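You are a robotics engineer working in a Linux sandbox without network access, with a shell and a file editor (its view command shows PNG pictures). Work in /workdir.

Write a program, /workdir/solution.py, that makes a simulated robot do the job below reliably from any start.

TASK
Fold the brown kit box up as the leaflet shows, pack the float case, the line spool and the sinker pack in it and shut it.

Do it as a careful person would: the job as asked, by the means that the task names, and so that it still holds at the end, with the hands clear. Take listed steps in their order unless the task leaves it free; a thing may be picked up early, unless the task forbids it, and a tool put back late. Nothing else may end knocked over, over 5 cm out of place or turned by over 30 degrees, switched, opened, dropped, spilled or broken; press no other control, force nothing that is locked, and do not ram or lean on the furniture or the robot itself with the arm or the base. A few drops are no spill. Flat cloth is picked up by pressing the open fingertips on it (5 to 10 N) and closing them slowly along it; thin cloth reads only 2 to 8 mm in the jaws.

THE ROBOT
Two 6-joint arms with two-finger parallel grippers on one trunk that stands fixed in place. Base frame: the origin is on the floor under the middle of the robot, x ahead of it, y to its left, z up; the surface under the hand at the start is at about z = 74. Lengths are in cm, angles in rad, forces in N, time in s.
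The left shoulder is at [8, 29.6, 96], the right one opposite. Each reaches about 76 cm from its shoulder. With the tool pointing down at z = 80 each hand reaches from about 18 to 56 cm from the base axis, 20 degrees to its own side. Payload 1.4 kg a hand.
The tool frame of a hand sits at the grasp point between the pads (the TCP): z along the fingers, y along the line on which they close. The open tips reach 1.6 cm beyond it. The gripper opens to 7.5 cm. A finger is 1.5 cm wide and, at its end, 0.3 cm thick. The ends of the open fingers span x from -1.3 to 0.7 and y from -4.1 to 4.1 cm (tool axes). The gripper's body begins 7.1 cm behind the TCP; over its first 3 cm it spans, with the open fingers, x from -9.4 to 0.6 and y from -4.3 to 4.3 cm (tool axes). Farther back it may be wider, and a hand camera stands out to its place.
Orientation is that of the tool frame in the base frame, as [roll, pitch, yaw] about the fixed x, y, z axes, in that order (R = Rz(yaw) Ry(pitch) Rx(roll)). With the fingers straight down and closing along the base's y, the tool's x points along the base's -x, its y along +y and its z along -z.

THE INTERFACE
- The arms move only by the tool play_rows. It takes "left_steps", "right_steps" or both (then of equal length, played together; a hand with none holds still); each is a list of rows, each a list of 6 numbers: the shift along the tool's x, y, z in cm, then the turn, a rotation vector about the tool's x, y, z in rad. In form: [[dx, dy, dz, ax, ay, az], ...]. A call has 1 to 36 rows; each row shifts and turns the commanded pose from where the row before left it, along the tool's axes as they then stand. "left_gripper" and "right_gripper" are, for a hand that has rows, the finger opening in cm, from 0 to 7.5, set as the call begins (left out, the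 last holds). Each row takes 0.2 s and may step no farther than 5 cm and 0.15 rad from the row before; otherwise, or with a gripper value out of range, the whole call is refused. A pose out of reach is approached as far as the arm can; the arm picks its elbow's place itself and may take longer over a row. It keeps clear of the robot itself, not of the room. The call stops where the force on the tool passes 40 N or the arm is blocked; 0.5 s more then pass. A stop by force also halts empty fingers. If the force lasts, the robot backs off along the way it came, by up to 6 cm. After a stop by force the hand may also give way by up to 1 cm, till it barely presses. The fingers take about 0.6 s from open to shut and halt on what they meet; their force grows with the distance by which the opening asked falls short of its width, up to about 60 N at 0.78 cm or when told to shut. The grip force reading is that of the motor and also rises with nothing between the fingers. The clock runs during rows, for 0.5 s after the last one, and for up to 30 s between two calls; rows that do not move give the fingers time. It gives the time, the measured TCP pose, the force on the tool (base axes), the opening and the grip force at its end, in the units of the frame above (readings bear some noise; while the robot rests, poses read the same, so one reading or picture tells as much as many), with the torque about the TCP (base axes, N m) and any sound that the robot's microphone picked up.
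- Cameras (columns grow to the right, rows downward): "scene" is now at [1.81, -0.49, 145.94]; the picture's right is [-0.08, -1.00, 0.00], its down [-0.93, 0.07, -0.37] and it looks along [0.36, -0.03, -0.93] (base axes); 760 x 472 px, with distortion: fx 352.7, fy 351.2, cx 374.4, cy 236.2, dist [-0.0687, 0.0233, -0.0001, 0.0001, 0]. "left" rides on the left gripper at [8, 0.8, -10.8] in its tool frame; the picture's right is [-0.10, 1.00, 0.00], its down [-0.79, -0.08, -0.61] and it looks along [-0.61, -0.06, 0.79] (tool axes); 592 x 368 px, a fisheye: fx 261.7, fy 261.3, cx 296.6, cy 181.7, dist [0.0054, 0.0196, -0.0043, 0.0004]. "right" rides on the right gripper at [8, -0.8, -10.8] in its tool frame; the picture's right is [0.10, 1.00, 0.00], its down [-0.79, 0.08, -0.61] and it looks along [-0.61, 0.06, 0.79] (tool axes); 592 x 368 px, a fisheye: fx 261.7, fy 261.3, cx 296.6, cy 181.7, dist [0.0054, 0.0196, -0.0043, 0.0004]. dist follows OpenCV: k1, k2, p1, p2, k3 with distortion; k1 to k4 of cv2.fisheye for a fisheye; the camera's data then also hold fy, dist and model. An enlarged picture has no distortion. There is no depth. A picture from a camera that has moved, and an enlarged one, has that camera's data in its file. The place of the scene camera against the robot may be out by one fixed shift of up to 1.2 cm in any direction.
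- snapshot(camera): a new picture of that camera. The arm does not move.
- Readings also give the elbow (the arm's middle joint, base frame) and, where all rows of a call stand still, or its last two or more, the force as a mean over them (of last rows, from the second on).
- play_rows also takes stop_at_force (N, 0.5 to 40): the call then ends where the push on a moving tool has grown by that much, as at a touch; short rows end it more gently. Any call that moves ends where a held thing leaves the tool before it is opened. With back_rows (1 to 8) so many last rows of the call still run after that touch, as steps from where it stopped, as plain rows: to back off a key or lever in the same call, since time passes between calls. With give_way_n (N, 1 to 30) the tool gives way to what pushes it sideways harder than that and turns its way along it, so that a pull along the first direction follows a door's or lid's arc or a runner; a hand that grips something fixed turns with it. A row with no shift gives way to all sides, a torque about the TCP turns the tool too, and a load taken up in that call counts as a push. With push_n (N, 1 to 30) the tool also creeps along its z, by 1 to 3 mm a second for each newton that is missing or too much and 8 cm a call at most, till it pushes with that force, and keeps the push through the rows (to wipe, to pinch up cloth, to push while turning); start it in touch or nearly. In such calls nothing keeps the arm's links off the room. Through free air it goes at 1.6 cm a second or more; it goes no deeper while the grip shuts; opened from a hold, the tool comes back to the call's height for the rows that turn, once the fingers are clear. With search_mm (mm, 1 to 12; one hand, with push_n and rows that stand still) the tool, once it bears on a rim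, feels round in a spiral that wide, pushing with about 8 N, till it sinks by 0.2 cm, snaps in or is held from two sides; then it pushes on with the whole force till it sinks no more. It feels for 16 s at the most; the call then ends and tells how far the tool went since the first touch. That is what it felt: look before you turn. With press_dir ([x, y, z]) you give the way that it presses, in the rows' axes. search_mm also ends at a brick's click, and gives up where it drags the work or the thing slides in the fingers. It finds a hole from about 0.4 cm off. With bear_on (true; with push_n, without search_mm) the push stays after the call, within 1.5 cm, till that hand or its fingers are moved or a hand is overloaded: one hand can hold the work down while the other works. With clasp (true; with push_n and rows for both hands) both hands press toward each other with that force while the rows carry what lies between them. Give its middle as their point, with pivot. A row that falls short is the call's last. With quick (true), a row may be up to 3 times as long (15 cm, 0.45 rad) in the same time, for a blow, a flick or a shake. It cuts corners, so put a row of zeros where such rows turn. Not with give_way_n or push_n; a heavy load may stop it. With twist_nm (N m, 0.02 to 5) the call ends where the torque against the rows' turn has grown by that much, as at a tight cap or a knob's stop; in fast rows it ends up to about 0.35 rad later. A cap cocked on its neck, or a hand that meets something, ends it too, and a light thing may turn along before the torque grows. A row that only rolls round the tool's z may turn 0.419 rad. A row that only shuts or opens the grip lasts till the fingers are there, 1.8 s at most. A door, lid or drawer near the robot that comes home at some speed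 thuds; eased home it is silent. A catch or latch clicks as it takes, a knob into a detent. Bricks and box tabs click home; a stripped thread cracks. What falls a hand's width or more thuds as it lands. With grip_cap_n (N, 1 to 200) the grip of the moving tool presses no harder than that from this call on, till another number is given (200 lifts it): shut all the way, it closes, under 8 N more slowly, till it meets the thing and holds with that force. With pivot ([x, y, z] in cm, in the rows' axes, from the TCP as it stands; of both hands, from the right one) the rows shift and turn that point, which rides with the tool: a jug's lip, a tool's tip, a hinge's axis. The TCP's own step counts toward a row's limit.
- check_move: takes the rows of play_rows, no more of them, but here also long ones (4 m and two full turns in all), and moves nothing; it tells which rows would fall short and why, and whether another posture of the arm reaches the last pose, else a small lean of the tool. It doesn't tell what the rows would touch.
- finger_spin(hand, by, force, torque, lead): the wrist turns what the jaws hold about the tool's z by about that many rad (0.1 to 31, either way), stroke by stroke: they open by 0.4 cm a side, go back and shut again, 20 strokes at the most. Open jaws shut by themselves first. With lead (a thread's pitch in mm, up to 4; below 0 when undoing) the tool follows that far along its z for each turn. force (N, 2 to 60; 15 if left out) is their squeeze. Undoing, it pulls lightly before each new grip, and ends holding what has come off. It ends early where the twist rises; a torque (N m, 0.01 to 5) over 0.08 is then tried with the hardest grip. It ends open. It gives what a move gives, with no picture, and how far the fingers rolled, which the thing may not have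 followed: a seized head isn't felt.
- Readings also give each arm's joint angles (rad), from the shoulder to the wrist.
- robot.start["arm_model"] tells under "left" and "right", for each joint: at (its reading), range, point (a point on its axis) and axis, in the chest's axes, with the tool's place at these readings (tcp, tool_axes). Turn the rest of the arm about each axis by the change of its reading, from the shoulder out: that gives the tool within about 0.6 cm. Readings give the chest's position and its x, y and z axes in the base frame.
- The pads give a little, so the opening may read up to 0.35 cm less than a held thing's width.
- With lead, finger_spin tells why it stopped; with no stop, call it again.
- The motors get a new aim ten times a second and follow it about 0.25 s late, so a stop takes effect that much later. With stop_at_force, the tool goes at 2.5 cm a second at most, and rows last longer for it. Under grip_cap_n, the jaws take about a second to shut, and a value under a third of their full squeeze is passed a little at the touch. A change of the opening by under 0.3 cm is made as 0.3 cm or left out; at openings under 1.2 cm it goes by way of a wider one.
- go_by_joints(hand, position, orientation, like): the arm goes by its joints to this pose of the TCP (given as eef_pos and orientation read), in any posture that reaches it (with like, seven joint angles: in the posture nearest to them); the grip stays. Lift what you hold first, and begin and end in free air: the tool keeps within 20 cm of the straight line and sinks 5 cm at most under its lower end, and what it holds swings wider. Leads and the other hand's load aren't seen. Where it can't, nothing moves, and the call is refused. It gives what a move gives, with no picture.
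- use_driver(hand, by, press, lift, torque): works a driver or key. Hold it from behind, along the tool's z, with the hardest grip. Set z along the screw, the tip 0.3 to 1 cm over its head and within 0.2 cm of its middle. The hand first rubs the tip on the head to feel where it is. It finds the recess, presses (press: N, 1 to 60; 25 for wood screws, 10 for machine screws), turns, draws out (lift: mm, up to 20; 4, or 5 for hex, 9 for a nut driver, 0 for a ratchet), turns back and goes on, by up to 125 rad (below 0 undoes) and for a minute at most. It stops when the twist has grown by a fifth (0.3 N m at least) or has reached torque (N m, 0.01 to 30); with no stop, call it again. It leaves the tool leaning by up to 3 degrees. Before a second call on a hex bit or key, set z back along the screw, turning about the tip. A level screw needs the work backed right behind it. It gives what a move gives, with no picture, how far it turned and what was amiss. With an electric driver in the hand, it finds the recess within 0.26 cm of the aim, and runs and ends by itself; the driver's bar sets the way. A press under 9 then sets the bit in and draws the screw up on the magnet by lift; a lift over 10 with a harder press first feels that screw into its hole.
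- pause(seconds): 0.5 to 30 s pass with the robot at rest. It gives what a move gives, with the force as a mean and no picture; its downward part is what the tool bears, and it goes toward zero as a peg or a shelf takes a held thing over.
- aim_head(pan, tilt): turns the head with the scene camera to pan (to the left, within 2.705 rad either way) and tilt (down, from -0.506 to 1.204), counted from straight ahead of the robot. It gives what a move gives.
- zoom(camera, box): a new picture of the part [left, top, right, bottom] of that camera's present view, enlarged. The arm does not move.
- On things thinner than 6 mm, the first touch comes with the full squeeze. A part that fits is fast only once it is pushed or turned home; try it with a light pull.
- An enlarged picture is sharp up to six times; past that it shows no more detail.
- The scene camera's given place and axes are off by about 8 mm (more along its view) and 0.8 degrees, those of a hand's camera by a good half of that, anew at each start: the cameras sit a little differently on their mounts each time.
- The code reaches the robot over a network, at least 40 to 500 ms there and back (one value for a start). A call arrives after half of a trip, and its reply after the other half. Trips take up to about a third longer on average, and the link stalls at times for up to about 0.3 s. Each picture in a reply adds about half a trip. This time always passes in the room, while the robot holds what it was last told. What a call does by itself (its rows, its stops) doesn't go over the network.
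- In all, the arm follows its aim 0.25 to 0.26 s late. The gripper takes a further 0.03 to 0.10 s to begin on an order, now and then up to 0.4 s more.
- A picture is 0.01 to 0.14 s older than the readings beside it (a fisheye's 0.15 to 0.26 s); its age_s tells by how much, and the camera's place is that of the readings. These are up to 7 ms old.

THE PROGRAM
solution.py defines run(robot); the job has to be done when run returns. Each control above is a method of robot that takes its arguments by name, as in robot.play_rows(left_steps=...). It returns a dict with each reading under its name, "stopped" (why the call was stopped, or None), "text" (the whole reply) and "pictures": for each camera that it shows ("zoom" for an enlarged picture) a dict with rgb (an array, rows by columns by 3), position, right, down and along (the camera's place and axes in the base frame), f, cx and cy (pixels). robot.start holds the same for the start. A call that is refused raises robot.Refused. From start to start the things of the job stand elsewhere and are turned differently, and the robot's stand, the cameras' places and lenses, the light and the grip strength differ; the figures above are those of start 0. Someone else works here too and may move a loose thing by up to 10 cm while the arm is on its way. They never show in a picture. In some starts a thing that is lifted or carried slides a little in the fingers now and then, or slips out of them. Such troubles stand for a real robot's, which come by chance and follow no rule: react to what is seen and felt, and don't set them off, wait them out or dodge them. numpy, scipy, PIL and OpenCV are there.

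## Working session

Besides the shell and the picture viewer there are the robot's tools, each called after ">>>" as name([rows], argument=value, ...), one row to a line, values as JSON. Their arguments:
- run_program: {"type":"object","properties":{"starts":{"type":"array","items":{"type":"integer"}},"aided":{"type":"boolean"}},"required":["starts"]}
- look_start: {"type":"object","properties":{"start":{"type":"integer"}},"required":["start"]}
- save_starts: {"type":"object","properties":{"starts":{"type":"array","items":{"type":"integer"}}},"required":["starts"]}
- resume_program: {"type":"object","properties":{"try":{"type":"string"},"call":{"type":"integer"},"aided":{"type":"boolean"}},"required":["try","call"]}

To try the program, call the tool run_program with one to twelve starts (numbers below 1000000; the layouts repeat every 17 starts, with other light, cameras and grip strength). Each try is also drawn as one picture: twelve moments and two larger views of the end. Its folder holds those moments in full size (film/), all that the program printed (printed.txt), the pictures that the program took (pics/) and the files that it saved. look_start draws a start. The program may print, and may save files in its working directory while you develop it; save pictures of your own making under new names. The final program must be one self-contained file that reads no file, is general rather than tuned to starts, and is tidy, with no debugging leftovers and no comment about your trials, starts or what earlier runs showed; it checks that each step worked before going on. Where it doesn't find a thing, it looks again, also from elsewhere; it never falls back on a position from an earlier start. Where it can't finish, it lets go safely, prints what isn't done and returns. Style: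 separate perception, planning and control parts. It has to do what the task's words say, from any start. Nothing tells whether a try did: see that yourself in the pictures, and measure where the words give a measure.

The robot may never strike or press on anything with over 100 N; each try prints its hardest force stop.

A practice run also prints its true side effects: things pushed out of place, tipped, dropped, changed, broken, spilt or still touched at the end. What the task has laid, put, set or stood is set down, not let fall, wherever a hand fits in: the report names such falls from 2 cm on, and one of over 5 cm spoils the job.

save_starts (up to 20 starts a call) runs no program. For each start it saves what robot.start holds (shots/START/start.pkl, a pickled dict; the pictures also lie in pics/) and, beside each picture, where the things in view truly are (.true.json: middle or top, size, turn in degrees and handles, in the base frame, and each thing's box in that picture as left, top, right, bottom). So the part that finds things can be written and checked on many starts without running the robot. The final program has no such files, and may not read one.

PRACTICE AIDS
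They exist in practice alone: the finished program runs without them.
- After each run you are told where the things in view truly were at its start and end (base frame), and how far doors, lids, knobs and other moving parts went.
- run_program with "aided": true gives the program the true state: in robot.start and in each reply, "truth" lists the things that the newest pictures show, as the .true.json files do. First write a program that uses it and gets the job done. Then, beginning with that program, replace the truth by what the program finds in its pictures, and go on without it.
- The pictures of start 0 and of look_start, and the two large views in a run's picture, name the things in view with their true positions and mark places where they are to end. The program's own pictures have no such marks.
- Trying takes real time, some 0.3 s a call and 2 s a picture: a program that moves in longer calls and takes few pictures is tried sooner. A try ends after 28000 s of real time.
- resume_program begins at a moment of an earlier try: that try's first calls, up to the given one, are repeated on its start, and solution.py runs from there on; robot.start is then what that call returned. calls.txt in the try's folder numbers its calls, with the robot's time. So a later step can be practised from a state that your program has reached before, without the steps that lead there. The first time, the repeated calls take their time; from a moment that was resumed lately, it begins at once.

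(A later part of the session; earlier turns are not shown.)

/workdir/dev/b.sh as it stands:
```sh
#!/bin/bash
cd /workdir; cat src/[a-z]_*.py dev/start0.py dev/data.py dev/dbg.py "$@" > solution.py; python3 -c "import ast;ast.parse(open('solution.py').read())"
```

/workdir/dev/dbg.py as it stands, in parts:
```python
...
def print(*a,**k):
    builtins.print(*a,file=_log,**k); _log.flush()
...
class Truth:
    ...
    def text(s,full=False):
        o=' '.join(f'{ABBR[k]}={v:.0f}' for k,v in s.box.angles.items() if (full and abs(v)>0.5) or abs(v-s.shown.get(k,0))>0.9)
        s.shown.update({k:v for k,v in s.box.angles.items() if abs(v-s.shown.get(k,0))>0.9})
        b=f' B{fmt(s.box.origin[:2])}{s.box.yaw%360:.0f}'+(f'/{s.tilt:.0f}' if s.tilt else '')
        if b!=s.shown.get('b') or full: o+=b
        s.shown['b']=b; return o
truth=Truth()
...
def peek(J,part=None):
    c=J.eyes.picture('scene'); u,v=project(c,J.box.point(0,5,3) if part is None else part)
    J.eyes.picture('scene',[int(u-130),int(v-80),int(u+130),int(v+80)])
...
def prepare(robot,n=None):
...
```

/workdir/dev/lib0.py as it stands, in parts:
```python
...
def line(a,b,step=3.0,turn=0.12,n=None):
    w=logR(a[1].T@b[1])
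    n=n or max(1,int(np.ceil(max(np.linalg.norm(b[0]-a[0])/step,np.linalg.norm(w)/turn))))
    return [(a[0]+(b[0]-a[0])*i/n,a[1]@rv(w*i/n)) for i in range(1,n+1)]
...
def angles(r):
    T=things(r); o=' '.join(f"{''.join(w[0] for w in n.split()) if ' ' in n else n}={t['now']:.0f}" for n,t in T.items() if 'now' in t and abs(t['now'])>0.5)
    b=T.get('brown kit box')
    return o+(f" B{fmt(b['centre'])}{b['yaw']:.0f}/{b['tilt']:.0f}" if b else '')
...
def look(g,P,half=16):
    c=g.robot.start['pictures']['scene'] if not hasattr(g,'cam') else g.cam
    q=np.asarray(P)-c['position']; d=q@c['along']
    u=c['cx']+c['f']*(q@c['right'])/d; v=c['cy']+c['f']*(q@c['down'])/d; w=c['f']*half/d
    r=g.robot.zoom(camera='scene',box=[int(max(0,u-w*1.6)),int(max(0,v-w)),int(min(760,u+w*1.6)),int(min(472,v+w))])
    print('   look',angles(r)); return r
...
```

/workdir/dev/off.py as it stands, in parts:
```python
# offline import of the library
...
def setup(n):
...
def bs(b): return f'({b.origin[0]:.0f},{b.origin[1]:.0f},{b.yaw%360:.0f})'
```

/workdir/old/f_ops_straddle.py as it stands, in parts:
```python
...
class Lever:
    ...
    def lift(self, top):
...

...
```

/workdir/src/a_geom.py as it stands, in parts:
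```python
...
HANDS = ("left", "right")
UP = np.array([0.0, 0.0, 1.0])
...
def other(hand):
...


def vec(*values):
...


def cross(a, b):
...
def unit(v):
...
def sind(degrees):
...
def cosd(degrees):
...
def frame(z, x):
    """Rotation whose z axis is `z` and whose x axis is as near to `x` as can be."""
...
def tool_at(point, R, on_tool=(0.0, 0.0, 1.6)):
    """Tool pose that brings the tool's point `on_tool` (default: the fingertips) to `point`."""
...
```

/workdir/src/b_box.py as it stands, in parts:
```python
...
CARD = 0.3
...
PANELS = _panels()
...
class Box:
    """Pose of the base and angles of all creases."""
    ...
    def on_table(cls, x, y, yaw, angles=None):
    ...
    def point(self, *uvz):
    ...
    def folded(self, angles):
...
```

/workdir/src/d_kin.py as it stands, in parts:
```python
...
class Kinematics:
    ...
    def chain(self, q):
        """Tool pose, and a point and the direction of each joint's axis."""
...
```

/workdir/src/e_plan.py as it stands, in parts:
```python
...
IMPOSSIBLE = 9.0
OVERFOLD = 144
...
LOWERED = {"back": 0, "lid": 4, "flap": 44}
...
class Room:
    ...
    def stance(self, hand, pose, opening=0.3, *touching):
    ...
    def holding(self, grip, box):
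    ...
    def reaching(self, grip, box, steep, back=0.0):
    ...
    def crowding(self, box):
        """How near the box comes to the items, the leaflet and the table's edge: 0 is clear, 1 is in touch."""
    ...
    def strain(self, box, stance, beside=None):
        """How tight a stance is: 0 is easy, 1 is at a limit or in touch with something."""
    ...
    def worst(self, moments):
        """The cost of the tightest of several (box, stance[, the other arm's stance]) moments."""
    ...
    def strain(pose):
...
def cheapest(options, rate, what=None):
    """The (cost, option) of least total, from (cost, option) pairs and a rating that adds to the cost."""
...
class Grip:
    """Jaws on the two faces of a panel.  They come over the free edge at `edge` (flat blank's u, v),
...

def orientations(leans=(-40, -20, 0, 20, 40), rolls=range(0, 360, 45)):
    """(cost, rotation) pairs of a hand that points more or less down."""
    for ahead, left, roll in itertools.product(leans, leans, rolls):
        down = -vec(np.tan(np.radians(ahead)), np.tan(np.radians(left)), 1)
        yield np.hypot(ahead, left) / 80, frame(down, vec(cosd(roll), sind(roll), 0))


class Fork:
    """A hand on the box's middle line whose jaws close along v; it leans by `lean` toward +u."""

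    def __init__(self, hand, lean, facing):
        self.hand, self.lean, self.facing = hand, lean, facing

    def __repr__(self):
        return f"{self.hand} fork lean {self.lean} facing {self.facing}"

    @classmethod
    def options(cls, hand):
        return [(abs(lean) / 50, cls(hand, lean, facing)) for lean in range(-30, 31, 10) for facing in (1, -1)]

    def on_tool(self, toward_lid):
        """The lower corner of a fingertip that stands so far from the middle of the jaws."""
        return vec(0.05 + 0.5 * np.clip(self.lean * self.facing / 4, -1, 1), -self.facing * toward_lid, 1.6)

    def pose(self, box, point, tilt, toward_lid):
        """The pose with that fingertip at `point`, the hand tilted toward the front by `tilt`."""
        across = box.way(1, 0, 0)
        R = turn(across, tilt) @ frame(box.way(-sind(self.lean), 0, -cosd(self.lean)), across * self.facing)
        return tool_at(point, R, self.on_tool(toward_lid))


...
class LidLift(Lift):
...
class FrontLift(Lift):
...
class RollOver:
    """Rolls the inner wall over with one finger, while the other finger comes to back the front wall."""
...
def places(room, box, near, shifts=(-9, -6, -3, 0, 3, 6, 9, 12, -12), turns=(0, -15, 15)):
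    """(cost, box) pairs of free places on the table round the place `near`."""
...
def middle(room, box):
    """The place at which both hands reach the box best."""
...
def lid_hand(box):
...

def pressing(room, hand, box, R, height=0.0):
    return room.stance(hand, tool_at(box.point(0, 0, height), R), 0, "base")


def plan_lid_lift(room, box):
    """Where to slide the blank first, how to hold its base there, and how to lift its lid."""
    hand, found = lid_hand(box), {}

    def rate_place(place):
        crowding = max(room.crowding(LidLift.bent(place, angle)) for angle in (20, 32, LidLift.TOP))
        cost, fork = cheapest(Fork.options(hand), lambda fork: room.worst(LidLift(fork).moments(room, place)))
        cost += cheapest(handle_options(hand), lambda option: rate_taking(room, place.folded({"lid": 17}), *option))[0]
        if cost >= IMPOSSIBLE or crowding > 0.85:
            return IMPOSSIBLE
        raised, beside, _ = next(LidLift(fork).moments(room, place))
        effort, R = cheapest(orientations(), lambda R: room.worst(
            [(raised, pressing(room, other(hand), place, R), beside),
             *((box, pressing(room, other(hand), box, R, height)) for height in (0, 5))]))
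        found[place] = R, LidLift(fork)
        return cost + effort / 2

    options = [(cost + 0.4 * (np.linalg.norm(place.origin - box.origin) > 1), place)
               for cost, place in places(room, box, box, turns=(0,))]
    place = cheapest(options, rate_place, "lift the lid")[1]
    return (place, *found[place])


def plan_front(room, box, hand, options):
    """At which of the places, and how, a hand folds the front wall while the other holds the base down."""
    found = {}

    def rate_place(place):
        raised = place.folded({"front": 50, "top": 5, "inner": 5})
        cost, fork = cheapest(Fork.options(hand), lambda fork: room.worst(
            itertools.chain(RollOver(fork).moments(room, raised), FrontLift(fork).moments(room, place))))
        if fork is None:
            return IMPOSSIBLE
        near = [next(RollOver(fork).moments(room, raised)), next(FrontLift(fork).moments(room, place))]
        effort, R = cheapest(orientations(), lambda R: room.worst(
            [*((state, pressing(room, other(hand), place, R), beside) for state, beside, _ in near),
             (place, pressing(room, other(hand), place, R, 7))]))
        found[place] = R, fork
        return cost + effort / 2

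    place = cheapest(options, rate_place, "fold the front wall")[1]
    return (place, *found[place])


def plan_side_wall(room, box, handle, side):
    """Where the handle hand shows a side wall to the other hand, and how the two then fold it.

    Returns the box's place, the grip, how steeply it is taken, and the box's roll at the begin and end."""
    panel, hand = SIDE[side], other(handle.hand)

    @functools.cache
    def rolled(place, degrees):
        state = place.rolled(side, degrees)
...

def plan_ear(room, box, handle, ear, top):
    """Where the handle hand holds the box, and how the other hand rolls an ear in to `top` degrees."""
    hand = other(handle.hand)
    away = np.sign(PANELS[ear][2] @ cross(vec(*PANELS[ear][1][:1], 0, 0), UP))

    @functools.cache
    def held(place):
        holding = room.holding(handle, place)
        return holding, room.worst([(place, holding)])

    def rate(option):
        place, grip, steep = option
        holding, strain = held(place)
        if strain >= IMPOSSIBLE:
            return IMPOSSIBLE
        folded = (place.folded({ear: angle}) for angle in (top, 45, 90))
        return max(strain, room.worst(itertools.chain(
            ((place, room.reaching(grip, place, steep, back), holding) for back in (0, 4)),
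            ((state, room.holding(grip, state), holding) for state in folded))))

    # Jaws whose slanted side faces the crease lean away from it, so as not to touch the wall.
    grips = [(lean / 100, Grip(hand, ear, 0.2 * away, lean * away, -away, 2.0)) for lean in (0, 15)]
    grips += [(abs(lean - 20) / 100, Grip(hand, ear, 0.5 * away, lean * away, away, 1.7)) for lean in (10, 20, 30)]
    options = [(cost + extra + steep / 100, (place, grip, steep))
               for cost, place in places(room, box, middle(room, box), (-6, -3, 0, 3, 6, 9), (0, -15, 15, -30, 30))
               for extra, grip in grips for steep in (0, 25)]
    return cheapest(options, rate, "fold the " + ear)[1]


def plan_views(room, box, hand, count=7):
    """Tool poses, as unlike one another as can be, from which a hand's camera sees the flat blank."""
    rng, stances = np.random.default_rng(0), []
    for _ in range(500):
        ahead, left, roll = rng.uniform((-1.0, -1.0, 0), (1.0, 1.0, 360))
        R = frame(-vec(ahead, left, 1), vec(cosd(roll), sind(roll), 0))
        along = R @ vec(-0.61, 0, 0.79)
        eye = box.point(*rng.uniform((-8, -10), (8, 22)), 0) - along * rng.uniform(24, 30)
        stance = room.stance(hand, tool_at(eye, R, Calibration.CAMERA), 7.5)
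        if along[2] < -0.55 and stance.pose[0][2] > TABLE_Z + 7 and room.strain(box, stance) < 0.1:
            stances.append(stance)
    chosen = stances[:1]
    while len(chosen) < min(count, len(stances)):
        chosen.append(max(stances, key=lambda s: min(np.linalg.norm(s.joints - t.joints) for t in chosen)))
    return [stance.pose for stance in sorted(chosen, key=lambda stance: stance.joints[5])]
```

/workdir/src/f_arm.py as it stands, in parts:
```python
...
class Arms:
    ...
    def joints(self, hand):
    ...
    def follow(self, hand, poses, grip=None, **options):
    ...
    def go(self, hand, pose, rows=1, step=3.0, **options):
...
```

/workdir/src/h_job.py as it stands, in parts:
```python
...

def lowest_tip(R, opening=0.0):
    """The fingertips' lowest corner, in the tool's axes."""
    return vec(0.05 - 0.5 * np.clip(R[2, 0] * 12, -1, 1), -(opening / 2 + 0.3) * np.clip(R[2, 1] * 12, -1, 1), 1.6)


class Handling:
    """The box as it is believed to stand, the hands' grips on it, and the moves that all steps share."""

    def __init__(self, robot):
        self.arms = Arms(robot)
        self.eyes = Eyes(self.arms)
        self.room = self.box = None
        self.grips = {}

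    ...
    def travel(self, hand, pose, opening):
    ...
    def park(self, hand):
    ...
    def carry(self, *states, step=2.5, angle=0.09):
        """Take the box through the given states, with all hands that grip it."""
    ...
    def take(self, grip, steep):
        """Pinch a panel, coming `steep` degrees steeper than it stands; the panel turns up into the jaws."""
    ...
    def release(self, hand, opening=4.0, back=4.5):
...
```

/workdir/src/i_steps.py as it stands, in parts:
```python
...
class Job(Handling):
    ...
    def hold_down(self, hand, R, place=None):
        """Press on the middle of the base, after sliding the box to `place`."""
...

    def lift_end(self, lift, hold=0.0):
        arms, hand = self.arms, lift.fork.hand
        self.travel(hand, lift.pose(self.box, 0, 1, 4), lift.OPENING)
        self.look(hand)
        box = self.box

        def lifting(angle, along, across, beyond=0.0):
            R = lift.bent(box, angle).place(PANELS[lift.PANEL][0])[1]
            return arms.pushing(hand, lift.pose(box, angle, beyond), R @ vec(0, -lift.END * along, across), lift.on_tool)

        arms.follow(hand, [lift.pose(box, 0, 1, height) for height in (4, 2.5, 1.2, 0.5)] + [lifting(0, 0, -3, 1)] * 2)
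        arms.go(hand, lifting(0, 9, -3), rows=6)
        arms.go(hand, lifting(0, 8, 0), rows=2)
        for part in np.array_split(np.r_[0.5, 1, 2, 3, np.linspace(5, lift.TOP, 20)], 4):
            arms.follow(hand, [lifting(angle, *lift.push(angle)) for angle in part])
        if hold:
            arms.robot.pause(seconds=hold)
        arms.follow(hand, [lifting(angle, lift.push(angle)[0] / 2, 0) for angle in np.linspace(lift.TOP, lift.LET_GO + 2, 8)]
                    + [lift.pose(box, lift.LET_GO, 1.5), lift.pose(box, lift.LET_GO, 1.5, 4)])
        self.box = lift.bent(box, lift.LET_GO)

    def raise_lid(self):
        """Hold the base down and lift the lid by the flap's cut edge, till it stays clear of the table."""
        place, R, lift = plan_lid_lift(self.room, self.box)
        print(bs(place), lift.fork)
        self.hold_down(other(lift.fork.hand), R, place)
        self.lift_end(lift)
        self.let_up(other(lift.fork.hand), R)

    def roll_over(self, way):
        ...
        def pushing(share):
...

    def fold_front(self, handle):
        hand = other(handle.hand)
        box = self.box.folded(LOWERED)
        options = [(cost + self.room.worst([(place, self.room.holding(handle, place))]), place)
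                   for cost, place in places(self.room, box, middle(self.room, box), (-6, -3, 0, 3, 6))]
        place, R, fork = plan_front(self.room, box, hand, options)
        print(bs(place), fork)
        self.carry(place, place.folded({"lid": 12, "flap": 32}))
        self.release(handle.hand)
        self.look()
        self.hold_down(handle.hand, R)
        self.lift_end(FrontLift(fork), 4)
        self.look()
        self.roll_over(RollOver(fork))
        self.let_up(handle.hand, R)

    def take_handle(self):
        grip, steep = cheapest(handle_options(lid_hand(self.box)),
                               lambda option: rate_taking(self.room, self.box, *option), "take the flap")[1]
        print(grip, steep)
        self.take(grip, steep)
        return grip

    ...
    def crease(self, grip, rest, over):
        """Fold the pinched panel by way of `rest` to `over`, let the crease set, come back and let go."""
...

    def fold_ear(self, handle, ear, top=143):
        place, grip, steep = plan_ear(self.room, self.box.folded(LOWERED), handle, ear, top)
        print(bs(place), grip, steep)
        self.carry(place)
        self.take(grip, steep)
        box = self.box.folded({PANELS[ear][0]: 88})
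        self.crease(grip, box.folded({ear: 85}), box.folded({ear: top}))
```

```bash
cd /workdir; cat > dev/t16.py <<'E'
exec(open('/workdir/dev/off.py').read())
A,room,box=setup(3)
box=Box.on_table(40.6,1.2,179).folded({**LOWERED,'side+':82,'side-':84,'front ear+':84,'front ear-':84,'back ear+':85})
handle=Grip('right','flap',0,0,1); ear='back ear-'; hand='left'; top=143
away = np.sign(PANELS[ear][2] @ cross(vec(*PANELS[ear][1][:1], 0, 0), UP))
grips = [Grip(hand, ear, 0.2 * away, lean * away, -away, 2.0) for lean in (0, 15)]+[Grip(hand, ear, 0.5 * away, lean * away, away, 1.7) for lean in (10, 20, 30)]
for place in (Box.on_table(36,4,180,box.angles),Box.on_table(33,4,195,box.angles),Box.on_table(33,4,165,box.angles)):
    h=room.holding(handle,place)
    print(bs(place),room.crowding(place),room.strain(place,h))
    for g in grips:
        o=[]
        for a in (0,45,90,120,143):
            st=place.folded({ear:a}); s=room.holding(g,st)
            o.append(f'{a}: room {s.room:.2f} {room.strain(st,s):.2f} {room.strain(st,s,h):.2f} roll {np.degrees(s.joints[5]):.0f}')
        print(g,*o,sep=' | ')
E
python3 dev/t16.py
```

```text
(36,4,180) 0.5872660630169004 0.0
left back ear- along 0.2 lean 0.0 facing -1.0 | 0: room -1.02 6.09 6.09 roll -44 | 45: room -0.11 1.57 1.57 roll -87 | 90: room -0.28 2.42 2.42 roll -134 | 120: room -0.89 5.44 5.44 roll -169 | 143: room -0.80 5.02 5.02 roll 164
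left back ear- along 0.2 lean 15.0 facing -1.0 | 0: room -1.81 10.06 10.06 roll -41 | 45: room -0.18 1.88 1.88 roll -82 | 90: room -0.21 2.05 2.05 roll -130 | 120: room -0.85 5.26 5.26 roll -167 | 143: room -0.80 5.01 5.01 roll 164
left back ear- along 0.5 lean 10.0 facing 1.0 | 0: room -0.58 3.90 3.90 roll 132 | 45: room -0.12 1.60 1.60 roll 87 | 90: room 0.30 0.00 0.00 roll 41 | 120: room 0.44 0.00 0.00 roll 10 | 143: room 0.43 0.28 0.28 roll -14
left back ear- along 0.5 lean 20.0 facing 1.0 | 0: room -1.10 6.48 6.48 roll 135 | 45: room -0.13 1.65 1.65 roll 91 | 90: room 0.69 0.00 0.00 roll 43 | 120: room 0.86 0.00 0.00 roll 11 | 143: room 0.86 0.14 0.14 roll -13
left back ear- along 0.5 lean 30.0 facing 1.0 | 0: room -1.64 9.21 9.21 roll 139 | 45: room -0.18 1.88 1.88 roll 95 | 90: room 0.94 0.00 0.00 roll 44 | 120: room 1.19 0.00 0.00 roll 12 | 143: room 1.18 0.00 0.00 roll -13
(33,4,195) 0.30277948060175375 0.0
left back ear- along 0.2 lean 0.0 facing -1.0 | 0: room -0.69 4.46 4.46 roll -32 | 45: room 0.08 0.61 0.61 roll -73 | 90: room -0.02 1.10 1.10 roll -119 | 120: room -0.61 4.06 4.06 roll -153 | 143: room -1.08 6.38 6.38 roll 180
left back ear- along 0.2 lean 15.0 facing -1.0 | 0: room -1.60 9.02 9.02 roll -30 | 45: room -0.21 2.06 2.06 roll -68 | 90: room 0.07 0.64 0.64 roll -114 | 120: room -0.55 3.75 3.75 roll -149 | 143: room -1.06 6.31 6.31 roll -179
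left back ear- along 0.5 lean 10.0 facing 1.0 | 0: room -0.46 3.29 3.29 roll 144 | 45: room 0.21 0.00 0.00 roll 101 | 90: room 0.52 0.00 0.00 roll 55 | 120: room 0.64 0.00 0.00 roll 24 | 143: room 0.67 0.28 0.28 roll 0
left back ear- along 0.5 lean 20.0 facing 1.0 | 0: room -0.78 4.88 4.88 roll 147 | 45: room 0.04 0.78 0.78 roll 105 | 90: room 0.70 0.00 0.00 roll 58 | 120: room 0.93 0.00 0.00 roll 26 | 143: room 0.99 0.14 0.14 roll 1
left back ear- along 0.5 lean 30.0 facing 1.0 | 0: room -1.39 7.97 7.97 roll 150 | 45: room -0.16 1.81 1.81 roll 109 | 90: room 0.86 0.00 0.00 roll 60 | 120: room 1.21 0.00 0.00 roll 27 | 143: room 1.22 0.00 0.00 roll 2
(33,4,165) 0.37931577437079156 2.0
left back ear- along 0.2 lean 0.0 facing -1.0 | 0: room -0.50 3.51 3.51 roll -52 | 45: room 0.33 0.00 0.00 roll -95 | 90: room -0.46 3.28 3.28 roll -144 | 120: room -1.07 6.35 6.35 roll -179 | 143: room -0.62 4.10 4.10 roll 154
left back ear- along 0.2 lean 15.0 facing -1.0 | 0: room -1.14 6.72 6.72 roll -48 | 45: room 0.39 0.00 0.00 roll -90 | 90: room -0.39 2.95 2.95 roll -140 | 120: room -1.05 6.26 6.26 roll -178 | 143: room -0.59 3.97 3.97 roll 152
left back ear- along 0.5 lean 10.0 facing 1.0 | 0: room -0.16 1.78 1.78 roll 123 | 45: room 0.30 0.00 0.00 roll 79 | 90: room 0.55 0.00 0.00 roll 32 | 120: room 0.60 0.00 0.00 roll 1 | 143: room 0.58 0.28 0.28 roll -23
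left back ear- along 0.5 lean 20.0 facing 1.0 | 0: room -0.57 3.85 3.85 roll 127 | 45: room 0.36 0.00 0.00 roll 82 | 90: room 0.83 0.00 0.00 roll 34 | 120: room 0.93 0.00 0.00 roll 2 | 143: room 0.88 0.14 0.14 roll -23
left back ear- along 0.5 lean 30.0 facing 1.0 | 0: room -1.02 6.09 6.09 roll 131 | 45: room 0.38 0.00 0.00 roll 86 | 90: room 1.09 0.00 0.00 roll 35 | 120: room 1.24 0.00 0.00 roll 2 | 143: room 1.17 0.00 0.00 roll -23
```

```bash
cd /workdir; python3 - <<'E'
p='src/e_plan.py'; s=open(p).read()
a=s.index('def plan_ear('); b=s.index('def plan_views(')
s=s[:a]+'''def ear_options(hand, ear):
    """(cost, (grip, steep)) pairs.  Jaws whose slanted side faces the crease lean away from it, clear of the wall."""
    away = np.sign(PANELS[ear][2] @ cross(vec(PANELS[ear][1][0], 0, 0), UP))
    grips = [(lean / 100, Grip(hand, ear, 0.2 * away, lean * away, -away, 2.0)) for lean in (0, 15)]
    grips += [(abs(lean - 20) / 100, Grip(hand, ear, 0.5 * away, lean * away, away, 1.7)) for lean in (10, 20, 30)]
    return [(cost + steep / 100, (grip, steep)) for cost, grip in grips for steep in (0, 25)]


def ear_moments(room, box, grip, steep, beside=None):
    for back in (0, 4):
        yield box, room.reaching(grip, box, steep, back), beside
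    for angle in (OVERFOLD, 45, 90):
        state = box.folded({grip.panel: angle})
        yield state, room.holding(grip, state), beside


def plan_front_ear(room, box, handle, ear):
    """Where the handle hand holds the box, and how the other hand rolls an ear in."""
    found = {}

    def rate(place):
        holding = room.holding(handle, place)
        strain = room.worst([(place, holding)])
        if strain < IMPOSSIBLE:
            cost, found[place] = cheapest(ear_options(other(handle.hand), ear),
                                          lambda option: room.worst(ear_moments(room, place, *option, holding)))
            return strain + cost
        return IMPOSSIBLE

    place = cheapest(places(room, box, middle(room, box), (-6, -3, 0, 3, 6, 9), (0, -15, 15, -30, 30)), rate, "fold the " + ear)[1]
    return (place, *found[place])


def plan_pressing(room, box, hand, moments):
    """The cost and orientation with which a hand holds the base down through the other hand's moments."""
    return cheapest(orientations(), lambda R: room.worst(itertools.chain(
        ((state, pressing(room, hand, box, R), beside) for state, beside, _ in moments), [(box, pressing(room, hand, box, R, 7))])))


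def plan_back_ears(room, box, hand):
    """The cost, how the other hand presses on the base, and the (grip, steep) with which a hand rolls each back ear in."""
    total, ways, moments = 0.0, [], []
    for ear in ("back ear+", "back ear-"):
        cost, way = cheapest(ear_options(hand, ear), lambda option: room.worst(ear_moments(room, box, *option)))
        if way is None:
            return IMPOSSIBLE, None, None
        total, ways, moments = total + cost, ways + [way], moments + list(ear_moments(room, box, *way))
    effort, R = plan_pressing(room, box, other(hand), moments)
    return (IMPOSSIBLE if R is None else total + effort / 2), R, ways


def plan_front(room, box, hand):
    """The cost, how the other hand presses on the base, and the fork with which a hand folds the front wall."""
    raised = box.folded({"front": 50, "top": 5, "inner": 5})
    cost, fork = cheapest(Fork.options(hand), lambda fork: room.worst(
        itertools.chain(RollOver(fork).moments(room, raised), FrontLift(fork).moments(room, box))))
    if fork is None:
        return IMPOSSIBLE, None, None
    moments = [next(RollOver(fork).moments(room, raised)), next(FrontLift(fork).moments(room, box))]
    effort, R = plan_pressing(room, box, other(hand), moments)
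    return (IMPOSSIBLE if R is None else cost + effort / 2), R, fork


def plan_rest_place(room, box, handle):
    """Where the handle hand leaves the box for its back ears and its front wall."""
    def rate(place):
        cost = room.worst([(place, room.holding(handle, place))])
        if cost < IMPOSSIBLE:
            cost += plan_back_ears(room, place, handle.hand)[0]
        if cost < IMPOSSIBLE:
            cost += plan_front(room, place.folded({"back ear+": 85, "back ear-": 85}), other(handle.hand))[0]
        return cost

    return cheapest(places(room, box, middle(room, box), (-6, -3, 0, 3, 6), (0, -15, 15, -30, 30)), rate, "set the box down")[1]


'''+s[b:]
a=s.index('def plan_front(room, box, hand, options)'); b=s.index('def plan_side_wall(')
s=s[:a]+s[b:]
open(p,'w').write(s)
E
cat > dev/t16.py <<'E'
exec(open('/workdir/dev/off.py').read())
for n in map(int,sys.argv[1:]):
    A,room,box=setup(n); t=time.time()
    hand=lid_hand(box)
    box=middle(room,box).folded({**LOWERED,'side+':82,'side-':84})
    handle=Grip(hand,'flap',0,0,1)
    try:
        for ear in ('front ear+','front ear-'):
            p,g,st=plan_front_ear(room,box,handle,ear); print(n,bs(p),g,st,round(time.time()-t,1)); box=p.folded({ear:85})
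        p=plan_rest_place(room,box,handle); c,R,w=plan_back_ears(room,p,hand); print(bs(p),round(c,2),R[:,2],w,round(time.time()-t,1))
        c,R,f=plan_front(room,p.folded({"back ear+": 85, "back ear-": 85}),other(hand)); print(round(c,2),R[:,2],f)
    except Trouble as e: print(n,e)
E
python3 dev/t16.py 3 0 4 15 5
```

```text
3 (39,-0,165) left front ear+ along 0.2 lean 0.0 facing -1.0 0 0.2
3 (39,-0,180) left front ear- along -0.5 lean -30.0 facing -1.0 0 0.3
3 no way to set the box down
0 (39,10,180) left front ear+ along 0.2 lean 0.0 facing -1.0 0 0.1
0 (39,10,180) left front ear- along -0.5 lean -30.0 facing -1.0 0 0.2
0 no way to set the box down
4 (44,6,180) left front ear+ along 0.2 lean 0.0 facing -1.0 0 0.1
4 (44,6,180) left front ear- along -0.5 lean -30.0 facing -1.0 0 0.2
4 no way to set the box down
15 no way to fold the front ear+
5 (39,-4,165) left front ear+ along 0.2 lean 0.0 facing -1.0 0 0.2
5 (36,-4,180) left front ear- along -0.5 lean -30.0 facing -1.0 0 0.4
5 no way to set the box down
```

```bash
cd /workdir; cat > dev/t17.py <<'E'
exec(open('/workdir/dev/off.py').read())
A,room,box=setup(3)
box=Box.on_table(40.6,1.2,179).folded({**LOWERED,'side+':82,'side-':84,'front ear+':84,'front ear-':84})
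hand='right'
for place in (Box.on_table(39,1,180,box.angles),Box.on_table(39,1,195,box.angles),Box.on_table(39,1,165,box.angles)):
  print(bs(place),room.crowding(place),room.worst([(place, room.holding(Grip('right','flap',0,0,1), place))]))
  for ear in ('back ear+','back ear-'):
    for c,(g,steep) in ear_options(hand,ear):
        if steep: continue
        o=[]
        for a in (0,25,45,90,144):
            st=place.folded({ear:a}); s=room.holding(g,st)
            o.append(f'{a}: {s.room:.2f} {room.strain(st,s):.2f} r{np.degrees(s.joints[5]):.0f}')
        print(g,*o,sep=' | ')
  p=place.folded({"back ear+": 85, "back ear-": 85})
  for c,f in Fork.options('left'):
    raised = p.folded({"front": 50, "top": 5, "inner": 5})
    print(f,[round(room.strain(*m),2) for m in itertools.chain(RollOver(f).moments(room, raised), FrontLift(f).moments(room, p))])
  break
E
python3 dev/t17.py
```

```text
(39,1,180) 0.0 0.0
right back ear+ along -0.2 lean -0.0 facing 1.0 | 0: -0.12 1.60 r125 | 25: 0.36 0.00 r97 | 45: 0.71 0.00 r78 | 90: 0.94 0.00 r38 | 144: 0.88 0.00 r-6
right back ear+ along -0.2 lean -15.0 facing 1.0 | 0: 0.03 0.83 r116 | 25: 0.52 0.00 r88 | 45: 0.85 0.00 r69 | 90: 0.63 0.00 r34 | 144: 0.47 0.00 r-3
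right back ear+ along -0.5 lean -10.0 facing -1.0 | 0: 0.76 0.00 r-47 | 25: 0.79 0.00 r-73 | 45: 0.44 0.00 r-93 | 90: -0.32 2.58 r-136 | 144: -0.99 5.96 r175
right back ear+ along -0.5 lean -20.0 facing -1.0 | 0: 0.63 0.00 r-51 | 25: 0.69 0.00 r-78 | 45: 0.33 0.00 r-99 | 90: -0.39 2.95 r-140 | 144: -1.02 6.12 r177
right back ear+ along -0.5 lean -30.0 facing -1.0 | 0: 0.53 0.00 r-55 | 25: 0.59 0.00 r-84 | 45: 0.21 0.00 r-106 | 90: -0.47 3.35 r-145 | 144: -1.05 6.26 r178
right back ear- along 0.2 lean 0.0 facing -1.0 | 0: 0.16 0.20 r109 | 25: -0.32 2.59 r136 | 45: -0.72 4.62 r159 | 90: -0.51 3.55 r-147 | 144: 0.35 0.00 r-89
right back ear- along 0.2 lean 15.0 facing -1.0 | 0: 0.24 0.00 r104 | 25: -0.26 2.32 r133 | 45: -0.70 4.52 r158 | 90: -0.45 3.24 r-144 | 144: 0.34 0.00 r-83
right back ear- along 0.5 lean 10.0 facing 1.0 | 0: 0.46 0.00 r-65 | 25: 0.57 0.00 r-39 | 45: 0.63 0.00 r-18 | 90: 0.60 0.00 r29 | 144: 0.33 0.30 r85
right back ear- along 0.5 lean 20.0 facing 1.0 | 0: 0.58 0.00 r-67 | 25: 0.82 0.00 r-40 | 45: 0.93 0.00 r-18 | 90: 0.88 0.00 r31 | 144: 0.33 0.16 r89
right back ear- along 0.5 lean 30.0 facing 1.0 | 0: 0.69 0.00 r-70 | 25: 1.06 0.00 r-40 | 45: 1.23 0.00 r-17 | 90: 1.14 0.00 r31 | 144: 0.31 0.01 r93
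left fork lean -30 facing 1 [np.float64(2.43), np.float64(1.07), np.float64(0.82), np.float64(0.61), np.float64(2.74), np.float64(0.87), np.float64(0.33), np.float64(1.47)]
left fork lean -30 facing -1 [np.float64(4.04), np.float64(4.14), np.float64(5.46), np.float64(6.12), np.float64(4.54), np.float64(6.04), np.float64(6.04), np.float64(5.46)]
left fork lean -20 facing 1 [np.float64(0.66), 0.0, 0.0, np.float64(0.17), np.float64(0.44), 0.0, 0.0, 0.0]
left fork lean -20 facing -1 [np.float64(3.67), np.float64(4.65), np.float64(6.33), np.float64(5.4), np.float64(4.03), np.float64(5.72), np.float64(5.72), np.float64(5.06)]
left fork lean -10 facing 1 [np.float64(0.48), 0.0, 0.0, np.float64(0.09), 0.0, 0.0, 0.0, 0.0]
left fork lean -10 facing -1 [np.float64(3.34), np.float64(5.3), np.float64(5.51), np.float64(4.65), np.float64(3.55), np.float64(5.38), np.float64(5.38), np.float64(4.64)]
left fork lean 0 facing 1 [np.float64(0.31), 0.0, 0.0, 0.0, 0.0, 0.0, 0.0, 0.0]
left fork lean 0 facing -1 [np.float64(3.08), np.float64(6.12), np.float64(4.53), np.float64(3.97), np.float64(3.15), np.float64(5.06), np.float64(5.06), np.float64(4.27)]
left fork lean 10 facing 1 [np.float64(0.33), 0.0, 0.0, 0.0, 0.0, 0.0, 0.0, 0.0]
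left fork lean 10 facing -1 [np.float64(2.88), np.float64(5.79), np.float64(3.65), np.float64(3.37), np.float64(2.83), np.float64(4.75), np.float64(4.75), np.float64(3.94)]
left fork lean 20 facing 1 [np.float64(0.06), 0.0, 0.0, 0.0, 0.0, 0.0, 0.0, 0.0]
left fork lean 20 facing -1 [np.float64(2.71), np.float64(4.82), np.float64(2.87), np.float64(2.82), np.float64(2.53), np.float64(4.43), np.float64(4.43), np.float64(3.62)]
left fork lean 30 facing 1 [0.0, 0.0, 0.0, 0.0, 0.0, 0.0, 0.0, 0.0]
left fork lean 30 facing -1 [np.float64(2.61), np.float64(3.91), np.float64(2.26), np.float64(2.39), np.float64(2.32), np.float64(4.17), np.float64(4.17), np.float64(3.37)]
```

```bash
cd /workdir; cat > dev/t17.py <<'E'
exec(open('/workdir/dev/off.py').read())
A,room,box=setup(3)
box=Box.on_table(40.6,1.2,179).folded({**LOWERED,'side+':82,'side-':84,'front ear+':84,'front ear-':84})
hand='right'
place=Box.on_table(39,1,180,box.angles)
def show(moments,hand,v=0):
    res=[]
    for c,R in orientations():
        P=room.stance(hand, tool_at(place.point(0, v, 0), R), 0, "base")
        alone=room.strain(place,P)
        if alone<1: res.append((round(max(room.strain(s,P,b) for s,b,_ in moments),2),round(alone,2),R[:,2],R[:,0]))
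    res.sort(key=lambda r:r[0]); print(len(res),*res[:3],sep='\n')
for ear in ('back ear+','back ear-'):
    cost, way = cheapest(ear_options(hand, ear), lambda option: room.worst(ear_moments(room, place, *option))); print(cost,way)
    for v in (0,-3): show(list(ear_moments(room,place,*way)),'left',v)
place=place.folded({"back ear+": 85, "back ear-": 85})
raised = place.folded({"front": 50, "top": 5, "inner": 5})
for l in (0,10,20,30):
  fork=Fork('left',l,1); print(fork)
  for v in (0,3): show([next(RollOver(fork).moments(room, raised)), next(FrontLift(fork).moments(room, place))],'right',v)
E
python3 dev/t17.py | sed 's/np.float64//g;s/array//g'
```

```text
0.25 (right back ear+ along -0.2 lean -0.0 facing 1.0, 25)
47
((0.83), (0.83), ([-0.  , -0.64, -0.77]), ([-0.79,  0.47, -0.39]))
((0.83), (0.59), ([-0.32, -0.32, -0.89]), ([-0.71,  0.71, -0.  ]))
((0.94), (0.94), ([ 0.27, -0.62, -0.74]), ([-0.96, -0.17, -0.21]))
57
((0.51), (0.51), ([-0.  , -0.64, -0.77]), ([-1.,  0., -0.]))
((0.65), (0.65), ([-0.  , -0.64, -0.77]), ([-0.79,  0.47, -0.39]))
((0.68), (0.68), ([-0.32, -0.32, -0.89]), ([-0.71,  0.71, -0.  ]))
0.10899739374275674 (right back ear- along 0.5 lean 30.0 facing 1.0, 0)
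47
((1.33), 0.0, ([ 0.64, -0.  , -0.77]), ([-0.77,  0.  , -0.64]))
((1.33), (0.16), ([ 0.32, -0.32, -0.89]), ([ 0.11,  0.95, -0.3 ]))
((1.37), (0.57), ([ 0.32, -0.32, -0.89]), ([0.71, 0.71, 0.  ]))
57
((1.08), (0.7), ([-0.  , -0.64, -0.77]), ([-0.79, -0.47,  0.39]))
((1.24), (0.26), ([ 0.62,  0.27, -0.74]), ([-0.79,  0.21, -0.58]))
((1.27), 0.0, ([ 0.34, -0.  , -0.94]), ([0., 1., 0.]))
left fork lean 0 facing 1
43
((0.66), (0.44), ([ 0.32,  0.32, -0.89]), ([-0.71,  0.71,  0.  ]))
((0.68), (0.4), ([ 0.62,  0.27, -0.74]), ([-0.79,  0.21, -0.58]))
((0.71), (0.63), ([-0.  ,  0.34, -0.94]), ([-0.73,  0.64,  0.23]))
51
((0.17), (0.17), ([ 0.27,  0.62, -0.74]), ([-0.69, -0.41, -0.6 ]))
((0.18), (0.18), ([ 0.32,  0.32, -0.89]), ([-0.95,  0.11, -0.3 ]))
((0.23), (0.23), ([-0.  ,  0.34, -0.94]), ([-1.,  0.,  0.]))
left fork lean 10 facing 1
43
((0.68), (0.63), ([-0.  ,  0.34, -0.94]), ([-0.73,  0.64,  0.23]))
((0.74), (0.4), ([ 0.62,  0.27, -0.74]), ([-0.79,  0.21, -0.58]))
((0.8), (0.53), ([ 0.27,  0.62, -0.74]), ([-0.69, -0.41, -0.6 ]))
51
((0.17), (0.17), ([ 0.27,  0.62, -0.74]), ([-0.69, -0.41, -0.6 ]))
((0.18), (0.18), ([ 0.32,  0.32, -0.89]), ([-0.95,  0.11, -0.3 ]))
((0.23), (0.23), ([-0.  ,  0.34, -0.94]), ([-1.,  0.,  0.]))
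left fork lean 20 facing 1
43
((0.76), (0.4), ([ 0.62,  0.27, -0.74]), ([-0.79,  0.21, -0.58]))
((0.8), (0.53), ([-0.27,  0.62, -0.74]), ([ 0.69, -0.41, -0.6 ]))
((0.81), (0.53), ([ 0.27,  0.62, -0.74]), ([-0.69, -0.41, -0.6 ]))
51
((0.17), (0.17), ([ 0.27,  0.62, -0.74]), ([-0.69, -0.41, -0.6 ]))
((0.18), (0.18), ([ 0.32,  0.32, -0.89]), ([-0.95,  0.11, -0.3 ]))
((0.23), (0.23), ([-0.  ,  0.34, -0.94]), ([-1.,  0.,  0.]))
left fork lean 30 facing 1
43
((0.76), (0.44), ([ 0.32,  0.32, -0.89]), ([-0.71,  0.71,  0.  ]))
((0.82), (0.53), ([-0.27,  0.62, -0.74]), ([ 0.69, -0.41, -0.6 ]))
((0.83), (0.53), ([ 0.27,  0.62, -0.74]), ([-0.69, -0.41, -0.6 ]))
51
((0.17), (0.17), ([ 0.27,  0.62, -0.74]), ([-0.69, -0.41, -0.6 ]))
((0.18), (0.18), ([ 0.32,  0.32, -0.89]), ([-0.95,  0.11, -0.3 ]))
((0.23), (0.23), ([-0.  ,  0.34, -0.94]), ([-1.,  0.,  0.]))
```

```bash
cd /workdir; python3 - <<'E'
p='src/e_plan.py'; s=open(p).read()
a=s.index('def orientations('); b=s.index('class Fork:')
s=s[:a]+'''def orientations(leans=(-40, -20, 0, 20, 40), rolls=range(0, 360, 45)):
    """(cost, rotation) pairs of a hand that points more or less down."""
    for ahead, left, roll in itertools.product(leans, leans, rolls):
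        down = -vec(np.tan(np.radians(ahead)), np.tan(np.radians(left)), 1)
        yield np.hypot(ahead, left) / 80, frame(down, vec(cosd(roll), sind(roll), 0))


class Press:
    """Shut fingertips that pin the box to the table, at `v` on its middle line."""

    def __init__(self, hand, R, v):
        self.hand, self.R, self.v = hand, R, v
        self.on_tool = vec(0.05 - 0.5 * np.clip(R[2, 0] * 12, -1, 1), -0.3 * np.clip(R[2, 1] * 12, -1, 1), 1.6)

    def __repr__(self):
        return f"{self.hand} press {self.R[:, 2].round(2)} at {self.v}"

    @classmethod
    def options(cls, hand, v):
        return [(cost, cls(hand, R, v)) for cost, R in orientations()]

    def pose(self, box, height=CARD):
        return tool_at(box.point(0, self.v, height), self.R, self.on_tool)

    def stance(self, room, box, height=CARD):
        return room.stance(self.hand, self.pose(box, height), 0, "base", *(("front", "top", "inner") * (self.v < -8)))


'''+s[b:]
a=s.index('def pressing('); b=s.index('def plan_lid_lift(')
s=s[:a]+'''def plan_press(room, box, hand, v, moments):
    """The cost of a hand's pinning the box down through the other hand's moments, and how it does so."""
    def rate(press):
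        stance = press.stance(room, box)
        return room.worst([*((state, stance, beside) for state, beside, _ in moments), (box, press.stance(room, box, 7))])

    cost, press = cheapest(Press.options(hand, v), rate)
    return (cost / 2 if press else IMPOSSIBLE), press


'''+s[b:]
s=s.replace('''        effort, R = cheapest(orientations(), lambda R: room.worst(
            [(raised, pressing(room, other(hand), place, R), beside),
             *((box, pressing(room, other(hand), box, R, height)) for height in (0, 5))]))
        found[place] = R, LidLift(fork)
''','''        effort, press = cheapest(Press.options(other(hand), 0), lambda press: room.worst(
            [(raised, press.stance(room, place), beside), *((box, press.stance(room, box, height)) for height in (0, 5))]))
        found[place] = press, LidLift(fork)
''')
a=s.index('def plan_pressing('); b=s.index('def plan_back_ears(')
s=s[:a]+s[b:]
s=s.replace('''    effort, R = plan_pressing(room, box, other(hand), moments)
    return (IMPOSSIBLE if R is None else total + effort / 2), R, ways''','''    effort, press = plan_press(room, box, other(hand), -11.5, moments)
    return total + effort, press, ways''')
s=s.replace('''    effort, R = plan_pressing(room, box, other(hand), moments)
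    return (IMPOSSIBLE if R is None else cost + effort / 2), R, fork''','''    effort, press = plan_press(room, box, other(hand), 3, moments)
    return cost + effort, press, fork''')
s=s.replace("how the other hand presses on the base","how the other hand pins the box down")
open(p,'w').write(s)

p='src/h_job.py'; s=open(p).read()
a=s.index('def lowest_tip('); b=s.index('class Handling')
s=s[:a]+s[b:]
open(p,'w').write(s)

p='src/i_steps.py'; s=open(p).read()
a=s.index('    def pressing('); b=s.index('    def lift_end(')
s=s[:a]+'''    def hold_down(self, press, place=None):
        """Pin the box to the table, after sliding it to `place`."""
        arms, hand, high = self.arms, press.hand, 3 if self.box.angles["side+"] < 20 else 6

        def pressing(box, force):
            return arms.pushing(hand, press.pose(box), force, press.on_tool)

        self.travel(hand, press.pose(self.box, high), 0)
        self.look(hand)
        arms.follow(hand, [press.pose(self.box, height) for height in (high, 3, 1.8, 0.9, 0.5)])
        if place and np.linalg.norm(place.origin - self.box.origin) > 1.5:
            arms.go(hand, pressing(self.box, -10 * UP), rows=3)
            arms.go(hand, pressing(place, 4 * unit(place.origin - self.box.origin) - 10 * UP), step=1.0)
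            self.box = place
        arms.go(hand, pressing(self.box, -22 * UP), rows=4)

    def let_up(self, press):
        self.arms.follow(press.hand, [press.pose(self.box, height) for height in (0.5, 2, 5)])

'''+s[b:]
s=s.replace('''        place, R, lift = plan_lid_lift(self.room, self.box)
        print(bs(place), lift.fork)
        self.hold_down(other(lift.fork.hand), R, place)
        self.lift_end(lift)
        self.let_up(other(lift.fork.hand), R)
''','''        place, press, lift = plan_lid_lift(self.room, self.box)
        print(bs(place), lift.fork)
        self.hold_down(press, place)
        self.lift_end(lift)
        self.let_up(press)
''')
a=s.index('    def fold_front('); b=s.index('    def take_handle(')
s=s[:a]+'''    def set_down(self, handle):
        place = plan_rest_place(self.room, self.box.folded(LOWERED), handle)
        print(bs(place))
        self.carry(place, place.folded({"lid": 8, "flap": 32}))
        self.release(handle.hand)
        self.look()

    def fold_back_ears(self):
        _, press, ways = plan_back_ears(self.room, self.box, lid_hand(self.box))
        print(press, ways)
        self.hold_down(press)
        for way in ways:
            if self.box.angles[way[0].panel] < 70:
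                self.fold_ear(*way)
        self.let_up(press)

    def fold_front(self):
        _, press, fork = plan_front(self.room, self.box, other(lid_hand(self.box)))
        print(press, fork)
        self.travel(fork.hand, FrontLift(fork).pose(self.box, 0, 1, 4), FrontLift.OPENING)
        self.hold_down(press)
        self.lift_end(FrontLift(fork), 4)
        self.look()
        self.roll_over(RollOver(fork))
        self.let_up(press)

'''+s[b:]
a=s.index('    def fold_ear(')
s=s[:a]+'''    def fold_front_ear(self, handle, ear):
        place, grip, steep = plan_front_ear(self.room, self.box.folded(LOWERED), handle, ear)
        print(bs(place), grip, steep)
        self.carry(place)
        self.fold_ear(grip, steep)

    def fold_ear(self, grip, steep):
        self.take(grip, steep)
        box = self.box.folded({PANELS[grip.panel][0]: 88})
        self.crease(grip, box.folded({grip.panel: 85}), box.folded({grip.panel: OVERFOLD}))
'''
open(p,'w').write(s)
E
cat > dev/t16.py <<'E'
exec(open('/workdir/dev/off.py').read())
for n in map(int,sys.argv[1:]):
    A,room,box=setup(n); t=time.time()
    hand=lid_hand(box)
    box=middle(room,box).folded({**LOWERED,'side+':82,'side-':84})
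    handle=Grip(hand,'flap',0,0,1 if hand=='right' else -1)
    try:
        for ear in ('front ear+','front ear-'):
            p,g,st=plan_front_ear(room,box,handle,ear); box=p.folded({ear:85})
        p=plan_rest_place(room,box,handle); c,R,w=plan_back_ears(room,p,hand); print(n,bs(p),round(c,2),R,w,round(time.time()-t,1))
        c,R,f=plan_front(room,p.folded({"back ear+": 85, "back ear-": 85}),other(hand)); print('   ',round(c,2),R,f)
    except Trouble as e: print(n,e)
E
python3 dev/t16.py 3 0 4 15 5
cat > dev/x7.py <<'E'
def job(robot):
    J=prepare(robot,3); A=J.arms
    g=J.grips['right']=Grip('right','flap',0,0,1)
    A.robot.quiet=True
    J.set_down(g); J.fold_back_ears(); J.look(); print(A.robot.n,truth.text(True))
    A.robot.quiet=False
    J.fold_front()
    for h in HANDS: J.park(h)
    J.look(); peek(J)
E
dev/b.sh dev/x7.py
```

```text
3 (36,-0,195) 0.36 left press [-0.   -0.64 -0.77] at -11.5 [(right back ear+ along -0.2 lean -0.0 facing 1.0, 0), (right back ear- along 0.5 lean 30.0 facing 1.0, 0)] 8.3
    0.63 right press [-0.    0.34 -0.94] at 3 left fork lean 0 facing 1
0 (36,4,180) 0.62 left press [-0.   -0.64 -0.77] at -11.5 [(right back ear+ along -0.2 lean -0.0 facing 1.0, 25), (right back ear- along 0.5 lean 30.0 facing 1.0, 0)] 3.2
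    0.64 right press [ 0.32  0.32 -0.89] at 3 left fork lean 0 facing 1
4 (44,0,165) 0.98 left press [-0.   -0.34 -0.94] at -11.5 [(right back ear+ along -0.2 lean -15.0 facing 1.0, 25), (right back ear- along 0.5 lean 10.0 facing 1.0, 0)] 1.5
    0.69 right press [-0.    0.64 -0.77] at 3 left fork lean 0 facing 1
15 (36,-2,345) 0.36 right press [-0.    0.64 -0.77] at -11.5 [(left back ear+ along -0.5 lean -30.0 facing -1.0, 0), (left back ear- along 0.2 lean 0.0 facing -1.0, 0)] 3.4
    0.54 left press [-0.   -0.34 -0.94] at 3 right fork lean 0 facing -1
5 (39,-4,180) 0.51 left press [-0.   -0.64 -0.77] at -11.5 [(right back ear+ along -0.2 lean -15.0 facing 1.0, 0), (right back ear- along 0.5 lean 30.0 facing 1.0, 0)] 8.5
    0.64 right press [ 0.32  0.32 -0.89] at 3 left fork lean 0 facing 1
```

>>> resume_program(try="032_start3", call=100, aided=true)

```text
start 3: the program ran to its end; ended at 364 s after 74 calls; force stops 0; side effects: none; picture: runs/037_start3/film.png
truly, at the start (base frame, cm): brown kit box middle [42.4, -0.3, 74.1], turned 169.0 degrees; float case middle [44.1, 27.2, 74.9], turned 6.0 degrees; brown kit box inside top [42.4, -0.4, 74.3], turned 169.0 degrees; line spool middle [57.7, 24.4, 74.8], turned -103.0 degrees; sinker pack middle [47.7, -41.4, 74.9], turned -96.0 degrees; brown kit box right back ear middle [29.3, -8.5, 74.1], turned to 0.0 degrees (shut 90.0, open 0.0); brown kit box back wall middle [40.3, -10.8, 74.1], turned to -0.0 degrees (shut 90.0, open 0.0); brown kit box right lid wing middle [28.2, -19.1, 74.1], turned to 0.0 degrees (shut 90.0, open 0.0); brown kit box right side middle [31.4, 2.0, 74.1], turned to 0.0 degrees (shut 90.0, open 0.0); brown kit box lid middle [38.2, -20.8,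 74.1], turned to 0.0 degrees (shut 90.0, open 0.0); brown kit box left back ear middle [51.3, -13.0, 74.1], turned to 0.0 degrees (shut 90.0, open 0.0); brown kit box left lid wing middle [48.1, -23.1, 74.1], turned to 0.0 degrees (shut 90.0, open 0.0); brown kit box lid flap middle [36.3, -30.3, 74.1], turned to 0.0 degrees (shut 90.0, open 0.0); brown kit box left side middle [53.4, -2.5, 74.1], turned to 0.0 degrees (shut 90.0, open 0.0); brown kit box right front ear middle [33.6, 12.5, 74.1], turned to -0.0 degrees (shut 90.0, open 0.0); brown kit box front wall middle [44.5, 10.2, 74.1], turned to -0.0 degrees (shut 90.0, open 0.0)
truly, at the end (base frame, cm): brown kit box middle [39.8, 0.9, 74.2], turned 179.0 degrees; float case middle [44.3, 27.2, 74.9], turned 7.0 degrees; brown kit box inside top [39.8, 0.8, 74.3], turned 179.0 degrees; line spool middle [57.7, 24.4, 74.8], turned -103.0 degrees; sinker pack middle [47.7, -41.4, 74.9], turned -96.0 degrees; brown kit box lid flap middle [39.4, -29.0, 78.9], turned to 14.9 degrees (shut 90.0, open 0.0); brown kit box right lid wing middle [29.3, -19.9, 76.1], turned to 1.4 degrees (shut 90.0, open 0.0); brown kit box lid middle [39.5, -19.8, 76.0], turned to 14.0 degrees (shut 90.0, open 0.0); brown kit box inner wall middle [40.1, 17.4, 74.2], turned to 0.7 degrees (shut 90.0, open 0.0); brown kit box left lid wing middle [49.7, -20.2, 76.1], turned to -0.0 degrees (shut 90.0, open 0.0); brown kit box wall top middle [40.0, 14.6, 74.2], turned to 0.6 degrees (shut 90.0, open 0.0); brown kit box right front ear middle [33.8, 9.2, 77.1], turned to 83.8 degrees (shut 90.0, open 0.0); brown kit box right back ear middle [33.5, -7.1, 77.1], turned to 84.0 degrees (shut 90.0, open 0.0); brown kit box front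 wall middle [40.0, 11.7, 74.1], turned to -0.0 degrees (shut 90.0, open 0.0); brown kit box back wall middle [39.7, -9.8, 74.1], turned to -0.0 degrees (shut 90.0, open 0.0)
truly, parts that move: brown kit box right back ear turns from 90 (shut) to 0 (open) degrees: 0 at the start, -1.2 to 142.6 on the way, 84 at the end; brown kit box back wall turns from 90 (shut) to 0 (open) degrees: -0 at the start, -1.4 to -0 on the way, -0 at the end; brown kit box right lid wing turns from 90 (shut) to 0 (open) degrees: 0 at the start, 0 to 1.4 on the way, 1.4 at the end; brown kit box right side turns from 90 (shut) to 0 (open) degrees: 0 at the start, 0 to 89.8 on the way, 82.2 at the end; brown kit box lid turns from 90 (shut) to 0 (open) degrees: 0 at the start, 0 to 28.3 on the way, 14 at the end; brown kit box left back ear turns from 90 (shut) to 0 (open) degrees: 0 at the start, -1 to 144.6 on the way, 85.3 at the end; brown kit box left lid wing turns from 90 (shut) to 0 (open) degrees: 0 at the start, 0 to 0 on the way, -0 at the end; brown kit box lid flap turns from 90 (shut) to 0 (open) degrees: 0 at the start, 0 to 28.1 on the way, 14.9 at the end
```

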